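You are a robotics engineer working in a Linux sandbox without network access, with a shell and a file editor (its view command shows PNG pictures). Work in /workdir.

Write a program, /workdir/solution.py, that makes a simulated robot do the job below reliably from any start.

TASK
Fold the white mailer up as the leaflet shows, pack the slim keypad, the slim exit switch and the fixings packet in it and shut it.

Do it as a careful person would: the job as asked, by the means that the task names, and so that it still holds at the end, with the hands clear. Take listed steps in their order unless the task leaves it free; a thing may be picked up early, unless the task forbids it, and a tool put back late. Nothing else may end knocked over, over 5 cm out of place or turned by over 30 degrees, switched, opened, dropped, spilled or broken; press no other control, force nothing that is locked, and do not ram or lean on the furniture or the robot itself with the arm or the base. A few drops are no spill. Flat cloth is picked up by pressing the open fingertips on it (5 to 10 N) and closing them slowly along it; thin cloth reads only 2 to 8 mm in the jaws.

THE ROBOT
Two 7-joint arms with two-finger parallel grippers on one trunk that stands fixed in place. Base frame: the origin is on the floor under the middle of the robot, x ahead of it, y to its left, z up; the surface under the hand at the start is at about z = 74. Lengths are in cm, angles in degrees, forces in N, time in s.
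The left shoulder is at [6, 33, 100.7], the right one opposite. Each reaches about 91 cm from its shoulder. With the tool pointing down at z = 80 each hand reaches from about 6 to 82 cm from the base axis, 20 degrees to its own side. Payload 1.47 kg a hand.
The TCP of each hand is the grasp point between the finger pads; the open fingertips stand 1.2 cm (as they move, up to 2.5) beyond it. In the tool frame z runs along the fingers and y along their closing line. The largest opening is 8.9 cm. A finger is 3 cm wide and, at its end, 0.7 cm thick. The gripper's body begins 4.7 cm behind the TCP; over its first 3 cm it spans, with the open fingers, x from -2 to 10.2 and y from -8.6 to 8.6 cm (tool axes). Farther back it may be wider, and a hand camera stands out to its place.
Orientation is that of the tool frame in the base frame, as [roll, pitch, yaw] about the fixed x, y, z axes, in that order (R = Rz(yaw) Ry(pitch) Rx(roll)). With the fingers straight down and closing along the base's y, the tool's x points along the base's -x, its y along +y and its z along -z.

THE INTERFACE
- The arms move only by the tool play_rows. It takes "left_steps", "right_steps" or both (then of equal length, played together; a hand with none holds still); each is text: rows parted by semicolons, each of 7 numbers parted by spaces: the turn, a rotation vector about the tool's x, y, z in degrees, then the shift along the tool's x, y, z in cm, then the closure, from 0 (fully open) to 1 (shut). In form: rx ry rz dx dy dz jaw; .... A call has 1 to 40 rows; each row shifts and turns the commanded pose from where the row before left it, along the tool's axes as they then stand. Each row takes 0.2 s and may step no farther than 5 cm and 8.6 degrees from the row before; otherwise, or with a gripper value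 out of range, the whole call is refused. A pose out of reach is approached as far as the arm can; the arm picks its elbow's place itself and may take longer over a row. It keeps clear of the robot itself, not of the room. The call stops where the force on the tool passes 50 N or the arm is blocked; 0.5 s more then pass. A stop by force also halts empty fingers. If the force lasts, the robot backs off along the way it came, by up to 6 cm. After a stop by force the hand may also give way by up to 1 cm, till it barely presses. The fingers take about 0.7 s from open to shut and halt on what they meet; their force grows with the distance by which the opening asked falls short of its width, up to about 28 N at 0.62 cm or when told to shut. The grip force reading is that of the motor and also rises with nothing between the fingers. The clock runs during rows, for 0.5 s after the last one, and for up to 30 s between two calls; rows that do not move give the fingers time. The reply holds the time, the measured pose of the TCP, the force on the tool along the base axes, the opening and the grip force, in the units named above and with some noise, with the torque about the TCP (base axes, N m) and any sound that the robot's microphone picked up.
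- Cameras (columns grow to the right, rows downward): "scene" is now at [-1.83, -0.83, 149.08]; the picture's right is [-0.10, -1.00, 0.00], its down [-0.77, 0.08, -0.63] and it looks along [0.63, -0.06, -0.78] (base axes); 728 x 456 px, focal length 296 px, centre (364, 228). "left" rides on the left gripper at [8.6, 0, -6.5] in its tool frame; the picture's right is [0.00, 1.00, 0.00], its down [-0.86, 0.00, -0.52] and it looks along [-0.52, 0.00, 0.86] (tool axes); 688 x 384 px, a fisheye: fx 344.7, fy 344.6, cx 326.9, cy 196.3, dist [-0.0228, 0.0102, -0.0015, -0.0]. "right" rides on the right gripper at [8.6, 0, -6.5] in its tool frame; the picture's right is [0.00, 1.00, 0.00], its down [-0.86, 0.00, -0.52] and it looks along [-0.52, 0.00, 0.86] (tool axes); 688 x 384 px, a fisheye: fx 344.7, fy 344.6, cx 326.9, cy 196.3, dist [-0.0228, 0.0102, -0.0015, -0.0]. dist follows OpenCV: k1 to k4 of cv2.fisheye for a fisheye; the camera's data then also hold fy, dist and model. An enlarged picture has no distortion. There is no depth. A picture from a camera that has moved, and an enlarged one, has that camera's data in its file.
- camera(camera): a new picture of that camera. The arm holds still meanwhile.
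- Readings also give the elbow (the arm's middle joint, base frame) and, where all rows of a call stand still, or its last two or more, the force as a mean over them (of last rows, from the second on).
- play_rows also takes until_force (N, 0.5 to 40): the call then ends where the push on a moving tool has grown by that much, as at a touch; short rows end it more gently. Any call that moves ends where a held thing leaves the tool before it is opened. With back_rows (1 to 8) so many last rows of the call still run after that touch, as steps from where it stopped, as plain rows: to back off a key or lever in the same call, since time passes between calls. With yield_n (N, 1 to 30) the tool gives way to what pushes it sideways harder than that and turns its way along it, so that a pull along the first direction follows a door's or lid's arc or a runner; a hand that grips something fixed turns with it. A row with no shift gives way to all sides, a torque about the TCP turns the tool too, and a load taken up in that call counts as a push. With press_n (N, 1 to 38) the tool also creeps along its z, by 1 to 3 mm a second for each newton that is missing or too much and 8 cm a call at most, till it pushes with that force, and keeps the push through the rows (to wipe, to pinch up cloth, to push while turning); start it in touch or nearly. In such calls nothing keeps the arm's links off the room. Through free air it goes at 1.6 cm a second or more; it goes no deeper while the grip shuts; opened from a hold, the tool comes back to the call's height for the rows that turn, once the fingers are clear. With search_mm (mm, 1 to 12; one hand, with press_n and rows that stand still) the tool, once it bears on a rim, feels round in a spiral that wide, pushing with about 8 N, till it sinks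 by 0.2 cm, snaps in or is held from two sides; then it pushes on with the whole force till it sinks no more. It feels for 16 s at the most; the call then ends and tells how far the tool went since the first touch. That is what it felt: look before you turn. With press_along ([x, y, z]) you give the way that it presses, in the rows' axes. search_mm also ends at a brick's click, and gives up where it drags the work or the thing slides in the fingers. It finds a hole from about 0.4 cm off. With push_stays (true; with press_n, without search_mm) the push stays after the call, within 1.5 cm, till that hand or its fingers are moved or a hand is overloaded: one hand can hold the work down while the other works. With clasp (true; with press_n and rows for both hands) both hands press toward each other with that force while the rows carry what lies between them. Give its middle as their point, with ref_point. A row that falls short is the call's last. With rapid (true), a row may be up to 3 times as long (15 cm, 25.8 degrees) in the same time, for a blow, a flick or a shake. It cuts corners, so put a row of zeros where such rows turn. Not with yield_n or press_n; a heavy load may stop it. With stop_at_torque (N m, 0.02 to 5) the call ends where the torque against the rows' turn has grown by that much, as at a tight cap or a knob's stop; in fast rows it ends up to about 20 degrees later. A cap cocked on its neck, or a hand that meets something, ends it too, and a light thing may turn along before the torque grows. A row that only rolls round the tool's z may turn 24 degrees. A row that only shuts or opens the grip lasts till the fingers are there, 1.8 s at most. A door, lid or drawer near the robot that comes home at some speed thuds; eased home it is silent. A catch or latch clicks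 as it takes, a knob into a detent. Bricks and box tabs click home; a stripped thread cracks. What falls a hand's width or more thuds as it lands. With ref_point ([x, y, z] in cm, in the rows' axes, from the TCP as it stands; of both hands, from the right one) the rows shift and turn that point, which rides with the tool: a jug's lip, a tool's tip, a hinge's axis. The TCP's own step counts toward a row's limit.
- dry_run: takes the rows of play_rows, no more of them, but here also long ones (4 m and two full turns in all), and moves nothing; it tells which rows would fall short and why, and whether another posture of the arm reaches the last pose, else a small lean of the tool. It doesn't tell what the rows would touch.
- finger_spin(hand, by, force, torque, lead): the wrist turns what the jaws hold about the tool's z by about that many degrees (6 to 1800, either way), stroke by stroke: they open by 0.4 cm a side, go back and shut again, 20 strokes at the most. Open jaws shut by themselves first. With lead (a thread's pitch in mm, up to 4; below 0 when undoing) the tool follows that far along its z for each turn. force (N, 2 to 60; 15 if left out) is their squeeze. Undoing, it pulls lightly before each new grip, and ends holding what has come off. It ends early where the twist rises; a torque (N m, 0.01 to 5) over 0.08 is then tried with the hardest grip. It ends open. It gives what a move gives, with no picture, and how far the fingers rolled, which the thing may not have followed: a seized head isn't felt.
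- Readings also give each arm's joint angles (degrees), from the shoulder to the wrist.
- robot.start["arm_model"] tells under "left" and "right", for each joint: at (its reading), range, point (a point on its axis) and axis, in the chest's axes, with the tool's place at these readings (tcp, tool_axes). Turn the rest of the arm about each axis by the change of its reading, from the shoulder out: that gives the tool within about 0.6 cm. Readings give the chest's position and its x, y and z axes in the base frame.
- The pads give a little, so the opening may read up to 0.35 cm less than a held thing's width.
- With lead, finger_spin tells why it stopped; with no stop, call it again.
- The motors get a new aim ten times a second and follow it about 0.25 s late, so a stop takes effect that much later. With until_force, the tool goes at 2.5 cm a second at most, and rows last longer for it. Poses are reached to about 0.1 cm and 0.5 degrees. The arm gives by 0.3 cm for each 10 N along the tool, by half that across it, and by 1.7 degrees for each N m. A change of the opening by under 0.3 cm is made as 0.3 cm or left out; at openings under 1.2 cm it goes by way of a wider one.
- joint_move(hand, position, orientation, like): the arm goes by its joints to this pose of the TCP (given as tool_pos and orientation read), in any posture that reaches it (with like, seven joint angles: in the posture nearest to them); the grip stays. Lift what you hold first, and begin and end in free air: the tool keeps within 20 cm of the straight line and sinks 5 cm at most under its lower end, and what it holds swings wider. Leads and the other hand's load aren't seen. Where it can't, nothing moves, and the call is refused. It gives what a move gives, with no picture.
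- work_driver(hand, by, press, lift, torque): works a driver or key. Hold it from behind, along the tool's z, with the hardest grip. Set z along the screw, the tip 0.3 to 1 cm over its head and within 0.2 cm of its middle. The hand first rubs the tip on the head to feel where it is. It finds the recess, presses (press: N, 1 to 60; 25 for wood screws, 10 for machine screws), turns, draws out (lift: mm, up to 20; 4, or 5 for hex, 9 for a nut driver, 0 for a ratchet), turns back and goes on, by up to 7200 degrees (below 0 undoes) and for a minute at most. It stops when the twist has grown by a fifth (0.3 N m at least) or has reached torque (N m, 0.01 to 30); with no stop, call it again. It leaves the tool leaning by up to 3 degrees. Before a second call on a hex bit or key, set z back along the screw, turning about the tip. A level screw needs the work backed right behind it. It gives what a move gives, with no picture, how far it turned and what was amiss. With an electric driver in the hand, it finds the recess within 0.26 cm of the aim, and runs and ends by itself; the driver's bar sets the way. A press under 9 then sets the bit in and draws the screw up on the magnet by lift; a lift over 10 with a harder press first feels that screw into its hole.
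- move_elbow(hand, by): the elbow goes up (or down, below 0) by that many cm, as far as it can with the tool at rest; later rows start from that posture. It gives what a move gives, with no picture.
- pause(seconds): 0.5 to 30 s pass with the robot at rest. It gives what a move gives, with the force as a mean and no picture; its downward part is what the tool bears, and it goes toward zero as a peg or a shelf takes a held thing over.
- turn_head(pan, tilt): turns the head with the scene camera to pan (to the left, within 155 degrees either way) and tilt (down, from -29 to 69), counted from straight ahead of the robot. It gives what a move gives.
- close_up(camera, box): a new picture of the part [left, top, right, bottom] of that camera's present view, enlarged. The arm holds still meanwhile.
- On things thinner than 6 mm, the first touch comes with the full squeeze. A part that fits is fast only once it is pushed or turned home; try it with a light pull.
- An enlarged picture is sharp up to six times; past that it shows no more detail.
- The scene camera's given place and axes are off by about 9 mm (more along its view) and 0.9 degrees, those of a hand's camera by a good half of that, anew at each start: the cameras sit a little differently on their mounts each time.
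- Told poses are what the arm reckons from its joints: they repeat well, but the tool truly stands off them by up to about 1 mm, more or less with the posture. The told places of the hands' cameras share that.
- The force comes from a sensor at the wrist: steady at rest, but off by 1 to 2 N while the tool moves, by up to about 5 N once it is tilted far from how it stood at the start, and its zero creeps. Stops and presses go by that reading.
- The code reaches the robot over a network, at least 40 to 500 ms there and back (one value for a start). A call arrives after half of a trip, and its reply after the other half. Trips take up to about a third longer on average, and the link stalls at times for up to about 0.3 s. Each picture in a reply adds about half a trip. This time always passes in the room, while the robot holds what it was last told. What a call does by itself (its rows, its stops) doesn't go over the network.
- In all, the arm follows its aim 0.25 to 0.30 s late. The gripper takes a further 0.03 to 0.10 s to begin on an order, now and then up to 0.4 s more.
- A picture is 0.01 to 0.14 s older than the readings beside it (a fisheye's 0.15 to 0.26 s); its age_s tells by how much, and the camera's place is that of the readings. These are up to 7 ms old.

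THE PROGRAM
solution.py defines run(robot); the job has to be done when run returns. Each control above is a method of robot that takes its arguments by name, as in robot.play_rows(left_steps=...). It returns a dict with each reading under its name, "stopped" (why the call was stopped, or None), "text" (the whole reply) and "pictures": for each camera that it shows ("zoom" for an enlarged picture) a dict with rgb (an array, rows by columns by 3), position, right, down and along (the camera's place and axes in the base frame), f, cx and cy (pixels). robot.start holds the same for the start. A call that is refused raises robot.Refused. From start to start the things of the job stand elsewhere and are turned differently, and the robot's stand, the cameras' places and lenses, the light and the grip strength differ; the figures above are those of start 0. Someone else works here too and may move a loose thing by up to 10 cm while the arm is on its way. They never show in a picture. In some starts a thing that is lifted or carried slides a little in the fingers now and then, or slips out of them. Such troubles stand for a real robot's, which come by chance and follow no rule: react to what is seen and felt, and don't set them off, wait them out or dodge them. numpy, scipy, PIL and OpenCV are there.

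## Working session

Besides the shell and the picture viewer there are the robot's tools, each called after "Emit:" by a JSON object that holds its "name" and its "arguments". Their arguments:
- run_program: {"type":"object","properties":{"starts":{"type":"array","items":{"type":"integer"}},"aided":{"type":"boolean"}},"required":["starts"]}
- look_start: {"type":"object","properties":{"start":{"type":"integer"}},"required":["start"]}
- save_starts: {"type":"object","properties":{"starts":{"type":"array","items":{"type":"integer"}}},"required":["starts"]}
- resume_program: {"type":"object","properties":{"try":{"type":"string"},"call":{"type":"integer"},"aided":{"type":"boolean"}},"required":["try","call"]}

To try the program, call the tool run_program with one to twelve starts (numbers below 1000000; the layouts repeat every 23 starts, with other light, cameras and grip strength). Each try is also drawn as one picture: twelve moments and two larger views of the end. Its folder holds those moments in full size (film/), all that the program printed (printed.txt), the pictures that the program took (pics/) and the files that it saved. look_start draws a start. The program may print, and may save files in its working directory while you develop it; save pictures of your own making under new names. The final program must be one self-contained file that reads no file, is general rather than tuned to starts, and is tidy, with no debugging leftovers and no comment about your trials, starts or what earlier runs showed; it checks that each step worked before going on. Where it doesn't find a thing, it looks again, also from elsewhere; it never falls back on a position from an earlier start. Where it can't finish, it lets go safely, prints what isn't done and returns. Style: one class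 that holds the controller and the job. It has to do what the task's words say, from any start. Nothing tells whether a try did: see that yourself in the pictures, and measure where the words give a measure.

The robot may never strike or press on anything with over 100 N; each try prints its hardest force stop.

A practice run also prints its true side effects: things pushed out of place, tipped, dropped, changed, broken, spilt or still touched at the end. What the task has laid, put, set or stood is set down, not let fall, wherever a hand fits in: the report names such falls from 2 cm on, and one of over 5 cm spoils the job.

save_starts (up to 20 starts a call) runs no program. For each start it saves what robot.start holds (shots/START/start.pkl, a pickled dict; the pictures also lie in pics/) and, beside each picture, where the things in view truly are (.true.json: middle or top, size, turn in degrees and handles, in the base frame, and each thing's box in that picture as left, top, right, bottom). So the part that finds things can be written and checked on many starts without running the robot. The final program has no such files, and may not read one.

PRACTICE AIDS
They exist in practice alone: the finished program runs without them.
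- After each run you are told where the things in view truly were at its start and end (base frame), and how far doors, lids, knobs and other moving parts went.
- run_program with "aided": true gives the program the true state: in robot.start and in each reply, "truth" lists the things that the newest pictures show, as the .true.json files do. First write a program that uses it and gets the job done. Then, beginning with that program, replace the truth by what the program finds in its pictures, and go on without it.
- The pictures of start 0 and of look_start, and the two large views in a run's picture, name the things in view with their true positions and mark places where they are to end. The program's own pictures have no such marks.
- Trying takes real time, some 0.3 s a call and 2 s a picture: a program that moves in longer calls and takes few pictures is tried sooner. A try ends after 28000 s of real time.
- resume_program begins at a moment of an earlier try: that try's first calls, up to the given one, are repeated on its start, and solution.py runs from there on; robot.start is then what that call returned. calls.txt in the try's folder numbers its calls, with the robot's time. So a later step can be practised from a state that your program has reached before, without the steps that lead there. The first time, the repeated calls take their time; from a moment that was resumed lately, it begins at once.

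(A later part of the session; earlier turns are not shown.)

```bash
cd /workdir; cat prog.py
```

```text
"""Folds a roll-end mailer from its flat blank, packs three things in it and shuts it.

The mailer's frame has its origin in the middle of the base panel, on the table: u runs to the right,
v towards the lid and z up. `side` is +1 for the right half and -1 for the left. Lengths are in cm,
angles in degrees, forces in N.
"""
import re
from contextlib import suppress

import cv2
import numpy as np
from scipy.ndimage import gaussian_filter1d, map_coordinates
from scipy.optimize import least_squares
from scipy.spatial.transform import Rotation as Rot

SIDE = {'left': -1, 'right': 1}
OTHER = {'left': 'right', 'right': 'left'}
U, V, Z = np.eye(3)
DOWN = -Z
OPEN = 8.88
TABLE = 74.0
ITEMS = {'keypad': (4.4, 9.6), 'exit switch': (4.2, 8.6), 'fixings packet': (4.6, 7.0)}
HALF_OUTLINE = [(0, -12.2), (10, -12.2), (13.6, -11.95), (15.7, -10.6), (15.7, -6.3), (16.4, -6.3), (16.6, -5.9),
                (23, -5.55), (23, 5.55), (16.6, 5.9), (16.4, 6.3), (15.7, 6.3), (15.7, 10.55), (13.6, 11.9), (9.3, 12.2),
                (11, 13.1), (14.4, 17.5), (14.4, 21.8), (9.2, 23.5), (8.7, 24.3), (8.7, 28), (7, 29.7)]
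OUTLINE = np.array(HALF_OUTLINE + [(-u, v) for u, v in HALF_OUTLINE[:0:-1]])
PIVOT = np.array([0.0, 6.0])
BENCH_Y = -7.0
MARKS = {'keypad': ('dark', 12), 'exit switch': ('green', 2), 'fixings packet': ('orange', 5)}
TRIES = 5


class Setback(Exception):
    """A step has not worked."""


# ---------------------------------------------------------------- geometry

def vec(*numbers):
    return np.array(numbers, float)


def unit(v):
    return np.asarray(v, float) / np.linalg.norm(v)


def sind(angle):
    return np.sin(np.radians(angle))


def cosd(angle):
    return np.cos(np.radians(angle))


def wrap(angle):
    return (angle + 180) % 360 - 180


def turn_z(angle):
    return Rot.from_euler('z', angle, degrees=True).as_matrix()


def placed(points, pose):
    """Points of the mailer's frame in the base frame, for a pose (x, y, yaw) of the mailer."""
    return np.asarray(points, float) @ turn_z(pose[2]).T + (pose[0], pose[1], TABLE)


def axes(z, x):
    z = unit(z)
    x = unit(x - z * np.dot(x, z))
    return np.c_[x, np.cross(z, x), z]


def lean(direction, angle):
    """A tool axis that points down, with the fingertips leading in a direction."""
    return DOWN * cosd(angle) + direction * sind(angle)


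def ray(angle):
    """The direction of a panel that has tipped from upright towards the front of the box."""
    return Z * cosd(angle) - V * sind(angle)


def tip_length(width):
    """How far the fingertips stand beyond the TCP."""
    return np.sqrt(5.5 ** 2 - (width / 2 - 0.9) ** 2) - 3.004


def split(hand, frame):
    """An orientation as a lean and a heading, the heading within the wrist's range."""
    axis = np.cross(DOWN, frame[:, 2])
    tilt = axis / max(np.linalg.norm(axis), 1e-9) * np.arccos(np.clip(-frame[2, 2], -1, 1))
    x = Rot.from_rotvec(-tilt).apply(frame[:, 0])
    middle = 45 * SIDE[hand]
    return np.r_[tilt, np.radians(middle + wrap(np.degrees(np.arctan2(x[1], x[0])) - middle))]


def join(parts):
    return Rot.from_rotvec(parts[:3]).as_matrix() @ axes(DOWN, vec(np.cos(parts[3]), np.sin(parts[3]), 0))


def over_table(place, height, heading, width, pitch=0, roll=0):
    """A waypoint (TCP, orientation, opening) with the fingertips' middle over a place on the table."""
    frame = axes(DOWN, vec(cosd(heading), sind(heading), 0)) @ Rot.from_euler('yx', (-pitch, roll), degrees=True).as_matrix()
    return vec(place[0], place[1], TABLE + height) - frame[:, 2] * tip_length(width), frame, width


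def stretch(hand, waypoint):
    """How much of its length the arm needs for a waypoint, as a fraction."""
    point, frame, _ = waypoint
    arm = point - 26.5 * frame[:, 2] - (6, -33 * SIDE[hand], 100.7)
    along = arm @ frame[:, 2]
    return np.hypot(along, np.linalg.norm(arm - along * frame[:, 2]) - 7.6) / 62.5


# ---------------------------------------------------------------- pictures

def edge_points(*edges):
    """Rows of (point, outward direction, run) along edges of the mailer's right half, and their mirror images."""
    rows = []
    for start, end, out in edges:
        run = vec(*end) - start
        rows += [(p, unit(out), unit(run)) for p in np.linspace(start, end, 2 + int(np.linalg.norm(run) / 0.4))]
    return np.r_[rows, np.array(rows) * (-1, 1, 1)]


def flat(start, end):
    return (*start, 0.2), (*end, 0.2), (end[1] - start[1], start[0] - end[0], 0)


SIDE_EDGES = edge_points(flat((17.2, -5.86), (22.5, -5.57)), flat((23, -1.6), (23, 1.6)), flat((22.5, 5.58), (17.2, 5.87)))
FRONT_EDGES = edge_points(flat((1.7, -12.2), (9.5, -12.2)), flat((15.72, -10.2), (15.72, -6.8)))
BACK_EDGES = edge_points(flat((15.72, 6.8), (15.72, 10.2)), flat((14.39, 18), (14.39, 21.3)), flat((13.9, 21.92), (10, 23.26)),
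                         flat((8.73, 24.8), (8.73, 27.6)), flat((6.2, 29.68), (0.3, 29.68)))
BLANK_EDGES = np.r_[SIDE_EDGES, FRONT_EDGES, BACK_EDGES]
FOOT_EDGES = edge_points(((0.2, -6.25, 0.05), (9.4, -6.25, 0.05), (0, -1, -1)))
RIM_EDGES = edge_points(((10.42, -5.5, 6.25), (10.42, 4.5, 6.25), U))


def project(picture, points, fix):
    """Pixels of points of the base frame; `fix` is the camera's mounting error (turn, shift)."""
    seen = (points - picture['position']) @ np.c_[picture['right'], picture['down'], picture['along']]
    x, y, z = np.moveaxis((seen - fix[3:]) @ Rot.from_rotvec(fix[:3], degrees=True).as_matrix(), -1, 0)
    if picture.get('model') == 'fisheye':
        radius = np.hypot(x, y) + 1e-9
        angle = np.arctan2(radius, z)
        scale = angle * np.polyval([*picture['dist'][::-1], 1], angle ** 2) / radius
    else:
        scale = 1 / np.maximum(z, 1e-3)
    return np.stack([picture['cx'] + picture['f'] * scale * x, picture['cy'] + picture.get('fy', picture['f']) * scale * y], -1)


def tones(rgb):
    red, green, blue = np.moveaxis(np.log(rgb.astype(np.float32) + 4), -1, 0)
    return np.stack([red - green, green - blue, green], -1)


def wood_tone(picture):
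    whole = tones(picture['rgb'][::4, ::4])
    warm = whole[(whole[..., 0] + whole[..., 1] > 0.48) & (whole[..., 2] > 3.8)]
    if not len(warm):
        raise Setback('the table is not in view')
    return np.median(warm, 0)


def whiteness(picture):
    """An image that is near 0 on wood, lit or shaded, and near 1 on the white card."""
    red, yellow, bright = wood_tone(picture)
    return picture['rgb'] @ vec(-np.exp(-red - yellow), 0, 1) * 1.35 / np.exp(bright)


def colours(picture, fix, points, last_row=None):
    """Colour classes at a table of points of the base frame, told apart by how they differ from the wood."""
    pixels = project(picture, points, fix).astype(np.float32)
    rgb = cv2.GaussianBlur(picture['rgb'], (0, 0), 0.7)
    seen = (pixels >= 0).all(-1) & (pixels < (rgb.shape[1] - 1, last_row or rgb.shape[0] - 1)).all(-1)
    red, yellow, bright = np.moveaxis(tones(cv2.remap(rgb, pixels, None, cv2.INTER_LINEAR)) - wood_tone(picture), -1, 0)
    plain = red + yellow < -0.35
    wood = (abs(red) < 0.16) & ~plain
    classes = dict(wood=wood, lit_wood=wood & (bright > -0.3), green=red < -0.6, orange=red > 0.22,
                   dark=plain & (bright < -0.6), light=plain & (bright >= -0.6))
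    return {name: (mask & seen).astype(np.float32) for name, mask in classes.items()}


def lattice(low, high, cell, height=0.0):
    """A level table of points, with its rows along the first axis."""
    first, second = np.meshgrid(np.arange(low[0], high[0], cell), np.arange(low[1], high[1], cell), indexing='ij')
    return np.dstack([first, second, np.full(first.shape, height)])


def plan_view(picture, fix, low, high, height, cell, last_row=None):
    points = lattice(low, high, cell, TABLE + height)
    return dict(colours(picture, fix, points, last_row), grid=points[..., :2], cell=cell)


def filled(shape, polygons):
    """A mask of polygons whose corners are given as (row, column)."""
    mask = np.zeros(shape, np.uint8)
    for corners in polygons:
        cv2.fillPoly(mask, [np.round(corners[:, ::-1] * 16).astype(np.int32)], 1, shift=4)
    return mask


def match(view, inside, around, polygon, angles, allowed=1):
    """The best (score, place, angle) for a polygon that is filled with one map and ringed by another."""
    cell, best = view['cell'], (-np.inf, None, None)
    half = int((np.linalg.norm(polygon, axis=1).max() + 1.5) / cell)
    ring = cv2.getStructuringElement(cv2.MORPH_ELLIPSE, (2 * int(1.2 / cell) + 1,) * 2)
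    for angle in angles:
        body = filled((2 * half + 1,) * 2, [polygon @ turn_z(angle)[:2, :2].T / cell + half])
        score = allowed * sum(cv2.filter2D(image, -1, mask / np.float32(mask.sum()), borderType=cv2.BORDER_CONSTANT)
                              for image, mask in ((inside, body), (around, cv2.dilate(body, ring) - body)))
        cell_at = np.unravel_index(score.argmax(), score.shape)
        if score[cell_at] > best[0]:
            best = score[cell_at], view['grid'][cell_at], angle
    return best


def rectangle(length, width):
    return vec(length, width) / 2 * [(1, 1), (-1, 1), (-1, -1), (1, -1)]


def match_item(view, name, angles, allowed=1):
    """The place of a thing and the direction of its long side, or None."""
    inside, around = {'keypad': (1.25 * view['dark'], -1.5 * view['dark']),
                      'exit switch': (0.9 * view['light'] + 2 * view['green'], -view['light'] - view['orange']),
                      'fixings packet': (1.6 * view['orange'] + 0.6 * view['light'], -1.6 * view['orange'])}[name]
    score, place, angle = match(view, inside, around, rectangle(*ITEMS[name][::-1]), angles, allowed)
    return (place, angle) if score > 0.6 else None


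def match_blank(view):
    score, place, yaw = match(view, view['light'] - view['wood'], view['wood'] - 0.5 * view['light'],
                              OUTLINE - PIVOT, range(-180, 180, 3))
    if score < 0.9:
        raise Setback('the flat mailer is not in view')
    return vec(*place - turn_z(yaw)[:2, :2] @ PIVOT, yaw)


def find_edges(picture, fix, edges, pose, reach):
    """Where the white card ends near its expected edges: the edge points, their pixels and weights from pixels to cm."""
    steps = np.linspace(-reach - 0.4, reach + 0.4, 61)
    pixels = project(picture, placed(edges[:, None, 0] + steps[:, None] * edges[:, None, 1], pose), fix)
    white = map_coordinates(whiteness(picture), [pixels[..., 1], pixels[..., 0]], order=1, cval=np.nan)
    pitch = np.median(np.linalg.norm(pixels[:, 31] - pixels[:, 30], axis=1))
    fall = -gaussian_filter1d(white, max(1.0, 1 / pitch), order=1)
    span = int(np.ceil(0.35 / (steps[1] - steps[0])))
    rows = np.flatnonzero(np.isfinite(white).all(1))
    k = fall[rows, span:-span].argmax(1) + span
    before, peak, after = (fall[rows, k + i] for i in (-1, 0, 1))
    offset = np.interp(k + 0.5 * (before - after) / np.minimum(before + after - 2 * peak, -1e-9), np.arange(61), steps)
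    good = (white[rows, k - span] > 1.3 * white[rows, k + span].clip(0) + 0.2) & (peak >= np.maximum(before, after))
    edges = edges[rows[good]]
    spots = edges[:, 0] + offset[good, None] * edges[:, 1]
    pixel, out, run = (project(picture, placed(spots + d, pose), fix) for d in (0, 0.1 * edges[:, 1], 0.1 * edges[:, 2]))
    across = (run - pixel)[:, ::-1] * (1, -1)
    return edges, pixel, across * 0.1 / np.sum(across * (out - pixel), 1, keepdims=True)


def misses(picture, fix, found, pose):
    edges, pixel, weight = found
    return np.sum((project(picture, placed(edges[:, 0], pose), fix) - pixel) * weight, 1)


def adjust(views, pose, fixes, free=(), scatter=0.08):
    """The mailer's pose, and the errors of the cameras in `free`, that best suit views (camera, picture, found edges)."""
    def unpack(x):
        return x[:3], {**fixes, **dict(zip(free, x[3:].reshape(-1, 6)))}

    def residuals(x):
        trial, fix = unpack(x)
        miss = np.concatenate([misses(picture, fix[camera], found, trial) for camera, picture, found in views]) / scatter
        return np.r_[scatter * np.sign(miss) * np.sqrt(np.log1p(miss ** 2)), 0.12 * x[3:], 0.02 * (x[:3] - pose)]
    return unpack(least_squares(residuals, np.concatenate([pose, *[fixes[camera] for camera in free]]), max_nfev=40).x)


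def align(camera, picture, edges, pose, fixes, free=(), reaches=(1.6, 0.7, 0.35)):
    """Draws the model's edges onto those of one picture; gives the pose, the camera errors and the edges that agree."""
    for reach in reaches:
        found = find_edges(picture, fixes[camera], edges, pose, reach)
        pose, fixes = adjust([(camera, picture, found)], pose, fixes, free, reach / 5)
    good = abs(misses(picture, fixes[camera], found, pose)) < 0.15
    return pose, fixes, [part[good] for part in found]


def search(picture, fix, edges, pose):
    """The pose, within a wide range around a given one, at which the edges best part the card from its ground."""
    white = cv2.GaussianBlur(whiteness(picture).clip(0, 0.5), (0, 0), 1.5)
    shifts, best = lattice((-13, -13), (13, 13), 0.5).reshape(-1, 1, 3), (-np.inf, None)
    for turn in range(-36, 37, 3):
        inner, outer = (cv2.remap(white, project(picture, placed(edges[::2, 0] + gap * edges[::2, 1], pose + (0, 0, turn)) + shifts, fix)
                                  .astype(np.float32), None, cv2.INTER_LINEAR) for gap in (-0.6, 0.6))
        score = (inner - outer).mean(1)
        if score.max() > best[0]:
            best = score.max(), pose + shifts[score.argmax(), 0] + (0, 0, turn)
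    return best[1]


class MailerJob:
    """The controller of the two arms, and the job."""

    def __init__(self, robot):
        self.robot = robot
        self.now = robot.start
        self.scene = robot.start['pictures']['scene']
        self.width = {hand: min(self.now[hand + '_width'], OPEN) for hand in SIDE}
        self.fixes = {camera: np.zeros(6) for camera in ('scene', 'left', 'right')}
        self.pose = vec(0, 0, 0)
        self.edges = BLANK_EDGES
        self.calibrated = False
        self.bench = None
        self.holder = None
        self.carrier = None
        self.origin = None
        self.clicks = 0

    # ------------------------------------------------------------ readings

    def take(self, reply):
        self.now = reply
        self.clicks += sum(line.count('click') for line in reply['text'].split('\n') if line.startswith('heard'))
        return reply

    def tool(self, hand):
        return vec(*self.now[hand + '_tool_pos']), Rot.from_euler('xyz', self.now[hand + '_orientation'], degrees=True).as_matrix()

    def tip(self, hand):
        """The middle of the fingertips in the mailer's frame."""
        point, frame = self.tool(hand)
        return (point + frame[:, 2] * tip_length(self.opening(hand)) - placed((0, 0, 0), self.pose)) @ turn_z(self.pose[2])

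    def force(self, hand):
        return vec(*self.now[hand + '_contact_force']) @ turn_z(self.pose[2])

    def opening(self, hand):
< truncated lines 337-807 >
...      z, radial = lean(V, tilt), -V * cosd(angle) + Z * sind(angle)
            if angle < 90 - tilt:
                edge = radial * 6.05 + z * np.interp(angle, (-12, 50), (3.0, 1.2))
            else:
                edge = radial * np.interp(angle, (70, 130), (4.85, 4.5))
            edge = edge + vec(-6, -6.15, 0.1) - 0.1 * (V * sind(angle) + Z * cosd(angle))
            return self.at(edge - 1.5 * (V * cosd(tilt) + Z * sind(tilt)), z, -V)
        self.measure()
        self.move('left', self.at((-8, -15, 8), lean(V, 15), -V), self.moved(spot(-12), 5 * Z - 1.5 * V))
        self.edges = SIDE_EDGES
        self.move('left', self.moved(spot(-12), -1.5 * V), step=1.5)
        self.move('left', *[spot(angle) for angle in (-12, -4, 4, 12, 20, *range(30, 141, 10), 145)], step=0.6, turn=3)
        self.wait(20)
        self.move('left', *[spot(angle) for angle in range(130, 54, -15)], step=0.8, turn=4)
        self.move('left', self.here('left', (0, -1.5, 6)), self.at((-20, -3, 10), lean(U, 30), -V))
        if not self.sees(FOOT_EDGES):
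            raise Setback('the front wall does not stand')
        self.edges = np.r_[SIDE_EDGES, FOOT_EDGES]

    def fold_ear(self, hand, end):
        """Sweeps in the ear of the back wall (end +1) or of the front wall (end -1) on the hand's side."""
        out = U * SIDE[hand]

        def spot(angle, gap=0.0):
            radial, push = out * cosd(angle) - V * end * sind(angle), -out * sind(angle) - V * end * cosd(angle)
            if end > 0:
                outward = np.interp(angle, (0, 25, 60, 90, 140), (50, 48, 28, 16, 14))
                forward = np.interp(angle, (0, 25, 60, 150), (-3, 0, 14, 18))
            else:
                outward = np.interp(angle, (0, 60, 100, 150), (0, 14, 16, 14))
                forward = np.interp(angle, (0, 60, 130), (12, 5, -9))
            radius = np.interp(angle, (0, 60, 90, 135), (4.3 if end > 0 else 3.6, 3.6, 4.2, 5.3))
            z = unit(DOWN - out * np.tan(np.radians(outward)) + V * np.tan(np.radians(forward)))
            return self.pushing(out * 10 + vec(0, 6.3 * end, 1.6) + radial * radius, push, z, gap)
        if end > 0:
            self.move(hand, self.at(out * 20 + (0, -3, 10), lean(-out, 30), -V))
        self.measure()
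        start = spot(0, 1.8)
        if end > 0:
            self.move(hand, self.moved(start, out * 5 + (0, -3, 3)), self.moved(start, out * 5 + 2 * Z), start)
        else:
            self.transfer({hand: start}, 8)
        self.move(hand, *[spot(angle) for angle in (*range(0, 121, 15), 133, 145)], step=0.7, turn=4)
        self.wait(8)
        self.shift(hand, -2.8 * end * V, step=0.5)
        self.shift(hand, out + 8 * Z)
        if not 0.15 < self.pinch(hand, 2.2 * end, 3.5) < 0.7:
            raise Setback('the ear has not stayed in')
        self.back_off(hand, 5)

    def pushing(self, point, direction, z, gap=0.0):
        """A waypoint with the side of the shut fingertips against a point of a panel."""
        frame = axes(z, -V)
        return self.at(point - direction * (1.5 * abs(frame[:, 0] @ direction) + 0.55 * abs(frame[:, 1] @ direction) + 0.1 + gap), z, -V)

    def raise_side(self, hand):
        """Lifts the edge of a side, slips a finger under it and stands it up."""
        out = U * SIDE[hand]

        def scoop(u, height):
            return self.at(out * u + Z * height, lean(-out, 50), -V, OPEN, out)
        self.measure()
        self.edges = self.edges[self.edges[:, 0] @ out < 17]
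        self.lift_edge(hand, out[:2] * 16.77, out, 6.3, -V, 8, 8, 3)
        self.move(hand, self.at(out * 24.3 + Z * 3, lean(-out, 5), -V, OPEN, out), scoop(24.3, 2), scoop(24, 0.72), step=1.5)
        self.move(hand, scoop(20.5, 0.72), step=0.6)
        self.move(hand, *[scoop(10.4 + (10.1 - a / 100) * cosd(a), 0.3 + (10.1 - a / 100) * sind(a)) for a in (10, 20, 30, 45, 60, 75, 92)], step=0.8)
        self.wait(5)
        self.move(hand, scoop(18, 7), scoop(25, 6), step=1.5)
        self.shift(hand, 4 * out + 3 * V)
        if self.wood_share(self.measure(), lattice((19.5, -5), (22.5, -3), 0.4) * (SIDE[hand], 1, 1)) < 0.4:
            raise Setback('the side does not stand')

    def roll_side(self, hand):
        """Rolls a standing side over the ears, squeezes it flat and presses its tabs into the base."""
        out = U * SIDE[hand]

        def lead(u, height, tilt=45, width=2.8):
            return self.at(out * u + Z * height, lean(-out, tilt), -V, width, -out)

        def roll(angle):
            radius, tilt = np.interp(angle, (0, 100, 122), (1.55, 2.55, 4.7)), np.interp(angle, (70, 122), (45, 0))
            return lead(10.32 - radius * sind(angle), 6.3 + radius * cosd(angle), tilt, max(2.8, (0.3 + radius * sind(angle)) / cosd(tilt)))

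        def squeeze(width):
            return self.at(out * 10.48 + Z * 0.7, DOWN, -V, width, out)

        def astride(height, width):
            return self.at(out * 10 + Z * height, DOWN, -V, width)
        self.move(hand, lead(26, 6.5))
        self.measure()
        self.anchor(OTHER[hand])
        clicks = self.clicks
        self.move(hand, lead(17, 6.5), step=2)
        self.move(hand, lead(13, 7.4), lead(11.2, 7.7), step=1)
        self.move(hand, *[roll(angle) for angle in (10, 25, 45, 60, 75, 90, 100, 110, 122)], step=0.3, turn=4)
        self.move(hand, squeeze(4.2), step=0.4)
        self.move(hand, *[squeeze(width) for width in np.linspace(4.2, 1.3, 11)], squeeze(1.3), squeeze(1.3))
        for again in range(3):
            if self.opening(hand) > 2.5:
                raise Setback('the side has not rolled in')
            self.move(hand, *[astride(0.6, 0.85)] * 6, *[astride(0.6, 0.3)] * 6)
            self.move(hand, *[astride(0.6, 1.1)] * 6, *[astride(0.6, 1.5)] * 6, *[astride(1, 4)] * 3, astride(9, 4), astride(9, 0), astride(7.2, 0))
            self.touch(hand, force=4)
            self.press(hand, 12, rows=6)
            self.press(hand, 25 + 5 * again, rows=6)
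            self.shift(hand, 3 * Z)
            if self.clicks > clicks or again == 2:
                break
            self.pinch(hand, 0, 0.7)
        self.move(hand, self.at(out * 24 + 14 * Z, DOWN, -V, 4))
        rim = RIM_EDGES[RIM_EDGES[:, 0] @ out > 0]
        if not self.sees(rim):
            raise Setback('the rolled side has sprung open')
        self.edges = np.r_[self.edges, rim]

    def fold_wing(self, hand):
        out = U * SIDE[hand]
        z = lean(-out, 55)

        def spot(angle, gap=0.0):
            radial, push = out * cosd(angle) - V * sind(angle), -out * sind(angle) - V * cosd(angle)
            return self.pushing(out * 9.22 + (0, 6.25, 11.2) + radial * np.interp(angle, (0, 60, 90, 140), (4.2, 3.3, 3.9, 5.2)), push, z, gap)
        self.move(hand, self.at(out * 22 + (0, 0, 14), lean(-out, 30), -V))
        self.measure()
        self.move(hand, self.at(out * 19 + (0, 9.5, 12), z, -V), spot(0, 1.6))
        self.move(hand, *[spot(angle) for angle in range(0, 151, 15)], step=0.7)
        self.wait(6)
        self.move(hand, *[spot(angle) for angle in range(135, 59, -15)], self.at(out * 18 + 14 * Z, lean(-out, 30), -V), step=1.2)
        self.move(hand, self.at(out * 26 + (0, -3, 12), lean(-out, 30), -V))
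        if self.wood_share(self.measure(), [out * u + (0, 6.25, height) for u in np.arange(12, 13.9, 0.3) for height in np.arange(12, 15, 0.3)]) < 0.4:
            raise Setback('the wing has not stayed in')

    def fold_flap(self):
        """Pinches the tuck flap and folds it well over while the lid leans back."""
        def grip(lid, flap, width=0.0, radius=3.3):
            return self.at(vec(-2.5, 6.15, 6.2) + 12 * ray(lid) + radius * ray(lid + flap), -ray(lid + flap), U, width)
        self.move('right', self.at((18, 2, 26), DOWN, U, 6), grip(0, 0, 6, 7.5), grip(0, 0, 6))
        self.move('right', *[grip(0, 0, width) for width in (5, 4, 3, 2, 1, 0, 0, 0)])
        self.move('right', *[grip(*a) for a in ((-10, 10), (-20, 25), (-30, 45), (-40, 65), (-50, 85), (-55, 105), (-60, 120), (-60, 140))], step=1.5, turn=5)
        self.wait(15)
        if not 0.15 < self.opening('right') < 0.7:
            raise Setback('the tuck flap is not in the fingers')
        self.move('right', grip(-50, 120), grip(-40, 100), grip(-30, 84), step=1.5, turn=5)
        self.move('right', *[grip(-30, 84, 3)] * 3, grip(-30, 84, 3, 9))

    def shut_lid(self):
        """The rear finger brings the lid down while the front finger steers the flap in behind the front wall."""
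        def spot(lid, back, width=OPEN):
            return self.at(vec(2.8, 6.15, 6.2) + (12 - back) * ray(lid) + 0.1 * ray(lid - 90) + V * back * max(0, -sind(lid)), DOWN, U, width, V)

        def steer(lid, back, flap):
            return spot(lid, back, back * sind(lid) + max(0.45, 0.1 + back * cosd(lid) * np.tan(np.radians(180 - lid - flap))))
        self.measure()
        self.move('right', self.at((2.8, 2, 25), lean(V, 30), U, OPEN), self.moved(spot(-32, 2), 2 * V + 7.5 * Z), self.moved(spot(-32, 2), 2 * V))
        self.move('right', *[spot(*a) for a in ((-32, 2), (-15, 2), (0, 2), (15, 2.4), (30, 3.2), (45, 4.7), (55, 6))], step=1.0)
        self.move('right', *[steer(*a) for a in ((55, 6, 90), (55, 6, 100), (55, 6, 106), (60, 6.5, 107), (64, 7, 107), (68, 7, 107), (74, 7, 107))], step=0.3)
        self.move('right', spot(79, 6, 7.2), spot(84, 4, 7.2), spot(88, 1.6, 7.2), step=0.5)
        self.press('right', 7, rows=8)
        self.shift('right', 4 * Z, step=0.5)
        self.move('right', self.here('right', 13 * U), self.at((15, -4.5, 7.3), DOWN, U), step=2)
        self.wait(3)
        if self.move('right', self.at((4, -4.5, 7.3), DOWN, U), step=0.5, until_force=3):
            raise Setback('the lid stands ajar')
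        self.shift('right', 6 * Z, step=1.5)

    # ------------------------------------------------------------ the job

    def prepare(self):
        """Clears the way, slides the blank to the table's edge and calibrates the cameras on it."""
        for _ in range(16):
            if self.clear_table() or self.slide_blank():
                continue
            if self.calibrated:
                return self.settle_posture('left', 'right')
            self.calibrate()
        raise Setback('the mailer does not come to its place')

    def steps(self):
        """The job in its order: what is done, how the mailer is held meanwhile, and the action with its arguments."""
        return [('laying out the blank', None, self.prepare),
                ('raising the back wall', None, self.raise_back),
                ('raising the front wall', (self.hold_base, 'right'), self.raise_front),
                ('folding the left back ear', (self.hold_base, 'right'), self.fold_ear, 'left', 1),
                ('folding the left front ear', (self.hold_base, 'right'), self.fold_ear, 'left', -1),
                ('folding the right back ear', (self.hold_base, 'left'), self.fold_ear, 'right', 1),
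                ('folding the right front ear', (self.hold_base, 'left'), self.fold_ear, 'right', -1),
                ('raising the right side', (self.hold_base, 'left'), self.raise_side, 'right'),
                ('rolling the right side in', (self.hold_side, 'left'), self.roll_side, 'right'),
                ('raising the left side', (self.hold_side, 'right'), self.raise_side, 'left'),
                ('rolling the left side in', (self.hold_side, 'right'), self.roll_side, 'left'),
                ('packing the keypad', None, self.pack, 'keypad', -3.3),
                ('packing the exit switch', None, self.pack, 'exit switch', 3.3),
                ('packing the fixings packet', None, self.pack, 'fixings packet', 0),
                ('folding the left wing', (self.hold_rim, 'right'), self.fold_wing, 'left'),
                ('folding the right wing', (self.hold_rim, 'left'), self.fold_wing, 'right'),
                ('folding the tuck flap', (self.hold_rim, 'left'), self.fold_flap),
                ('shutting the lid', (self.hold_rim, 'left'), self.shut_lid),
                ('clearing the hands', None, self.aside, 'left', 'right')]

    def change_hold(self, hold):
        """Takes a new hold before giving up the old one, unless the same hand is needed."""
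        old, self.holder = self.holder, hold
        if old == hold:
            return
        if old and not (hold and hold[1] != old[1]):
            self.back_off(old[1])
            old = None
        if hold:
            hold[0](hold[1])
        if old:
            self.back_off(old[1])

    def put_back(self):
        name, waypoint = self.origin
        side = SIDE[self.carrier]
        u, _, height = self.tip(self.carrier)
        if abs(u) < 20:
            self.move(self.carrier, self.here(self.carrier, (0, 0, 8.5 - height)), self.here(self.carrier, (20 * side - u, 0, 8.5 - height)), step=2)
        self.transfer({self.carrier: self.moved(waypoint, 3 * Z)}, 8)
        self.set_down(self.carrier, name, waypoint)

    def retreat(self):
        """Sets down what is carried and takes both hands away, each as far as it can go."""
        moves = [(self.put_back,)] if self.carrier else []
        moves += [(move, hand) for move in (self.back_off, self.rise, self.settle_posture, self.aside) for hand in ('right', 'left')]
        for move, *arguments in moves:
            try:
                move(*arguments)
            except (Setback, self.robot.Refused) as trouble:
                print('While drawing back: %s.' % trouble)
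            self.carrier = self.holder = None

    def rise(self, hand):
        self.shift(hand, Z * max(0, 26 - self.tip(hand)[2]), step=2.5)

    def find_again(self, action):
        """Finds the mailer anew after a setback; a flat one is brought back to its place."""
        if not self.calibrated:
            self.take(self.robot.turn_head(pan=6 if self.scene['along'][1] < 0 else -6, tilt=50))
            self.scene = self.robot.camera(camera='scene')['pictures']['scene']
        elif len(self.edges) < len(BLANK_EDGES):
            self.pose = search(self.table_picture(), self.fixes['scene'], self.edges, self.pose)
            self.measure()
        elif action != self.prepare:
            self.prepare()

    def attempt(self, what, hold, action, *arguments):
        for again in range(TRIES):
            try:
                if again:
                    self.find_again(action)
                self.change_hold(hold)
                action(*arguments)
                return True
            except (Setback, self.robot.Refused) as trouble:
                print('Setback in %s: %s.' % (what, trouble))
                self.retreat()
        return False

    def run(self):
        steps = self.steps()
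        self.settle_posture('left', 'right')
        while steps and self.attempt(*steps[0]):
            steps.pop(0)
        print('Not done: %s.' % ', '.join(step[0] for step in steps) if steps else 'The mailer is folded, packed and shut.')


def run(robot):
    MailerJob(robot).run()
```

```bash
cd /workdir; cat dev.py; cat summ.py; cat lg.sh; cat showm.py; ls runs | tail -20
```

```text
"""Development wrapper: logs every call against the truth."""
import sys,pickle,traceback,os,time,hashlib
import numpy as np
import prog
from prog import *
np.set_printoptions(suppress=True,precision=2,linewidth=200)
LOC={'white mailer':(0,0),'left inner wall':(-20.08,0),'right inner wall':(20.08,0),'left outer wall':(-13.37,0),'right outer wall':(13.37,0),'left wall top':(-16.77,0),'right wall top':(16.77,0)}
def short(n): return ''.join(w[0] for w in n.split()).upper()
class Spy:
    def __init__(s,robot,dev): s.r=robot; s.dev=dev; s.start=robot.start; s.Refused=robot.Refused; s.n=0
    def __getattr__(s,name):
        f=getattr(s.r,name)
        def call(**k):
            s.n+=1
            r=f(**k); s.dev.saw(name,k,r); return r
        return call
class Dev(MailerJob):
    def __init__(s,robot,state=None):
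        s.T={}; s.logf=open('log.txt','w'); s.last=''; s.pics=[]; s.base=0
        s.note(robot.start)
        super().__init__(Spy(robot,s) if 'pictures' in robot.start and 'scene' in robot.start['pictures'] else s.fake(robot))
        if state: s.restore(*state)
    def fake(s,robot):
        spy=Spy(robot,s); spy.start=dict(robot.start,pictures=robot.camera(camera='scene')['pictures']); return spy
    KEEP=('width','fixes','pose','edges','calibrated','carrier','clicks','bench','origin')
    def restore(s,run,call):
        S=pickle.load(open('/workdir/runs/%s/states.pkl'%run,'rb')); s.__dict__.update(S[call]); s.base=call
        if s.holder: s.holder=(getattr(s,s.holder[0]),s.holder[1])
        for h in SIDE:
            if abs(s.width[h]-s.opening(h))>0.7: s.width[h]=min(s.opening(h),OPEN)
    def note(s,r):
        s.fresh={t['name'].replace('white mailer ',''):t for t in r.get('truth') or []}
        for n,t in s.fresh.items():
            if n in s.T and (n=='white mailer' or n.split()[0] in('slim','fixings')) and not (getattr(s,'carrier',None) and n.endswith(s.origin[0])):
                d=np.linalg.norm(vec(*t['centre'])-s.T[n]['centre'])
                if d>1.5: s.log('   JUMP',n,s.T[n]['centre'],'->',t['centre'],'yaw',t['yaw'],'tilt',t.get('tilt'))
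        s.T.update(s.fresh)
    def true_pose(s):
        T=s.fresh
        if 'white mailer' not in T: return None
        m=T['white mailer']; c=vec(*m['centre'][:2]); est=[]
        for a,b in (('left outer wall','right outer wall'),('left wall top','right wall top'),('left inner wall','right inner wall')):
            if a in T and b in T:
                d=vec(*T[b]['centre'][:2])-T[a]['centre'][:2]; est.append((np.degrees(np.arctan2(d[1],d[0])),np.linalg.norm(d)**2))
        y=m['yaw']+(np.average([wrap(e[0]-m['yaw']) for e in est],weights=[e[1] for e in est]) if est else 0)
        return vec(*c,y)
    def log(s,*a): print(*a,file=s.logf,flush=True)
    def where(s):
        fr=[f for f in traceback.extract_stack() if f.filename.endswith('prog.py') and f.name not in ('run','move','move_both','shift','take','<dictcomp>','attempt','<lambda>')]
        return '/'.join(f.name for f in fr[-2:])+':%d'%(fr[-1].lineno if fr else 0)
    def saw(s,name,k,r):
        s.note(r)
        if not hasattr(s,'now'): return
        n=s.base+s.robot.n
        if 'left_tool_pos' not in r:
            if name in('close_up','camera'): s.pics.append((n,s.where(),list(r['pictures'].values())[0],s.true_pose(),s.pose.copy(),dict(s.fixes),s.edges))
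            return
        s.now=r
        hands=[h for h in SIDE if h+'_steps' in k or k.get('hand')==h] or list(SIDE)
        f=lambda v,d=1:' '.join('%.*f'%(d,x) for x in v)
        tp=s.true_pose(); keep=s.pose
        if tp is not None: s.pose=tp
        line=' '.join('%s[%s] F[%s] w%.2f g%.0f'%(h[0].upper(),f(s.tip(h)),f(s.force(h)),s.opening(h),r[h+'_grasp_force']) for h in hands); s.pose=keep
        ang=' '.join('%s=%.0f'%(short(m),x['now']) for m,x in sorted(s.fresh.items()) if 'now' in x and abs(x['now'])>2 and abs(x['now']-90)>2.5)
        extra=[l[:150] for l in r['text'].split('\n') if l.startswith('heard') or 'out of reach' in l]
        if r['stopped'] and 'as much as was asked' not in r['stopped']: extra.append('STOP '+r['stopped'][:90])
        q=' q'+' '.join(f(r[h+'_joint angles'],0) for h in hands)
        s.log(n,'t%.0f'%r['time_s'],s.where(),line,'M',f(tp) if tp is not None else '',ang,*extra,'|',q)
        s.pending=n
    def snapshot(s):
        if not hasattr(s,'states'): s.states={}
        s.states[s.base+s.robot.n]={k:(v.copy() if hasattr(v,'copy') else v) for k,v in s.__dict__.items() if k in s.KEEP}
        s.states[s.base+s.robot.n]['holder']=s.holder and (s.holder[0].__name__,s.holder[1])
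    def move_both(s,*a,**k):
        try: return super().move_both(*a,**k)
        finally: s.snapshot()
    def wait(s,t): super().wait(t); s.snapshot()
    def report(s,tag,ok=True):
        tp=s.true_pose()
        if tp is not None:
            e=(s.pose-tp)[:2]@turn_z(tp[2])[:2,:2]
            s.log('   SEE',s.where(),tag,'' if ok else 'FAILED','err u %.2f v %.2f yaw %.1f'%(*e,wrap(s.pose[2]-tp[2])))
    def measure(s):
        old=s.pose; ok=False
        try: r=super().measure(); ok=s.pose is not old; return r
        finally: s.report('measure',ok)
    def attempt(s,what,*a):
        s.snapshot(); s.log('STEP',what,'@',s.base+s.robot.n); return super().attempt(what,*a)
    def retreat(s): s.log('RETREAT',repr(sys.exc_info()[1])[:150]); super().retreat()
    def wood_share(s,p,pts):
        r=super().wood_share(p,pts)
        if r>0.02: s.log('   WOOD',s.where(),'%.2f'%r)
        return r
    def offset_in_hand(s,hand,name):
        t=[t for n,t in s.T.items() if n.endswith(name)]
        if t: s.log('   INHAND true',(vec(*t[0]['centre'])-placed((0,0,0),s.pose))@turn_z(s.pose[2])-s.tip(hand),'yaw',wrap(t[0]['yaw']-s.pose[2]),'tilt',t[0].get('tilt'))
        r=super().offset_in_hand(hand,name); s.log('   INHAND seen %.2f'%r); return r
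    def start_at(s,name):
        steps=s.steps(); k=[i for i,x in enumerate(steps) if name in x[0]][0]; return steps[k:]
    def anchor(s,h): super().anchor(h); s.report('anchor')
    def survey_blank(s,p):
        r=super().survey_blank(p); s.report('survey bench %s'%s.bench); return r
    def calibrate(s):
        super().calibrate(); s.report('calibrated')
    def finish(s):
        pickle.dump(getattr(s,'states',{}),open('states.pkl','wb')); pickle.dump(s.pics,open('pics.pkl','wb'))
def drive(robot,body,state=None):
    d=Dev(robot,state)
    try: body(d)
    except Exception as e:
        print('FAILED',repr(e)[:200],' < '.join('%s:%d'%(f.name,f.lineno) for f in traceback.extract_tb(e.__traceback__)[::-1][:6]))
    finally: d.finish()
def resume(robot,run,step,last=None):
    import re
    call=[int(l.split('@')[1]) for l in open('/workdir/runs/%s/log.txt'%run) if l.startswith('STEP') and step in l][0]
    def body(d):
        for st in d.start_at(step):
            if not d.attempt(*st): print('gave up',st[0]); return
            if last and last in st[0]: return
    drive(robot,body,(run,call))
"""summ.py RUN : key lines per try"""
import sys,glob,re
def ang(l,k):
    m=re.search(r' %s=(-?\d+)'%k,l); return m.group(1) if m else '.'
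for d in sorted(glob.glob(f'/workdir/runs/{sys.argv[1]}*'),key=lambda p:int(p.split('start')[-1].split('_')[0])):
    try: L=open(d+'/log.txt').read().split('\n')
    except FileNotFoundError: continue
    L=[l.split('|')[0] for l in L if l]
    def find(p): return [l for l in L if re.search(p,l)]
    def after(p,k,n=1):
        out=[]
        for i,l in enumerate(L):
            if re.search(p,l):
                nx=[x for x in L[i+1:] if x[0].isdigit()]
                out.append('/'.join(ang(l,q)+'>'+(ang(nx[n-1],q) if len(nx)>=n else '') for q in k if ang(l,q)!='.'))
        return ' '.join(out)
    cal=find('calibrated')
    see=[tuple(map(float,re.findall(r'-?\d+\.\d+',l.split('err')[1]))) for l in find('SEE.*(measure|anchor)')]
    w=[max(see,key=lambda e:abs(e[k]))[k] for k in range(3)] if see else ''
    print('##',d.split('/')[-1],[l for l in L if l[0].isdigit()][-1].split()[:3],'cal',cal[0].split('err')[1] if cal else '-','worst',w,'measfail',len(find('measure FAILED')),'strokes',len(find('slide_blank/transfer')),'parks',len(find('clear_table/set_down'))//2)
    print('   BW',' '.join(ang(l,'BW') for l in find('raise_back:')[-6:]),'FW',after('raise_front/wait',['FW']),'ears',' '.join(after('fold_ear/wait',[k]).split()[0] if after('fold_ear/wait',[k]).split() else '-' for k in ('LBE','LFE','RBE','RFE')),
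      'OW',after('raise_side/wait',['ROW','LOW']),'rollF',[max([float(np) for l in find('roll_side:.* %s\\['%h) for np in re.findall(r'\d+\.\d',re.search(r'F\[(.*?)\]',l).group(1))] or [0]) for h in 'RL'],
      'clicks',[l.split()[2].split('/')[0][:9]+'*%d'%l.count('click') for l in find('click')],'wings',after('fold_wing/wait',['LLW','RLW']),'flap',after('fold_flap/wait',['TF'],2))
    for l in find('STOP (?!.*held thing)|out of reach|thud|RETREAT|JUMP'): print('   !',l[:260])
    print('   wood',[l.split()[1].split('/')[0][-9:]+l.split()[2] for l in find('WOOD')],'inhand',[l.split('INHAND')[1].replace('true ','').replace('seen ','') for l in find('INHAND')])
    p=open(d+'/printed.txt').read().strip()
    if p: print('   P',p[-300:])
#!/bin/bash
# lg.sh run from-regex to-regex [grep]
cut -d'|' -f1 /workdir/runs/$1/log.txt | sed -n "/$2/,/$3/{p;/$3/q}" | grep -E "${4:-.}" | sed -E 's/ (BW|FW|LBE|LFE|RBE|RFE)=(7|8)[0-9]//g; s/ t[0-9]+ [a-z_]+\// /; s/STOP stopped in row ([0-9]+) .*held thing.*/held\1/' | cut -c1-150
import pickle,sys,numpy as np,cv2
from prog import *
def draw(p,w=620):
    n,where,pic,true,pose,fixes,edges=p
    im=np.ascontiguousarray(pic['rgb'].copy())
    for ps,col in ((true,(0,255,0)),(pose,(255,0,0))):
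        if ps is None: continue
        for x,y in project(pic,placed(edges[:,0],ps),fixes['scene']): cv2.circle(im,(int(round(x)),int(round(y))),1,col,-1)
    cv2.putText(im,'%d %s'%(n,where[:12]),(5,18),0,0.6,(255,255,0),1)
    return cv2.resize(im,(w,int(w*im.shape[0]/im.shape[1])),interpolation=cv2.INTER_AREA)
if __name__=='__main__':
    P=pickle.load(open(f'runs/{sys.argv[1]}/pics.pkl','rb'))
    ims=[draw(p) for p in P if p[0] in map(int,sys.argv[2:])]
    h=max(i.shape[0] for i in ims); ims=[np.pad(i,((0,h-i.shape[0]),(0,0),(0,0))) for i in ims]
    if len(ims)%2: ims.append(ims[0]*0)
    cv2.imwrite('pics/s.png',np.vstack([np.hstack(ims[i:i+2]) for i in range(0,len(ims),2)])[...,::-1])
037_start0
038_start1
038_start10
038_start12
038_start16
038_start5
038_start9
039_start23
040_start23
041_start23
042_start1
042_start23
042_start5
042_start9
043_start1
043_start14
043_start17
043_start19
043_start2
043_start9
```

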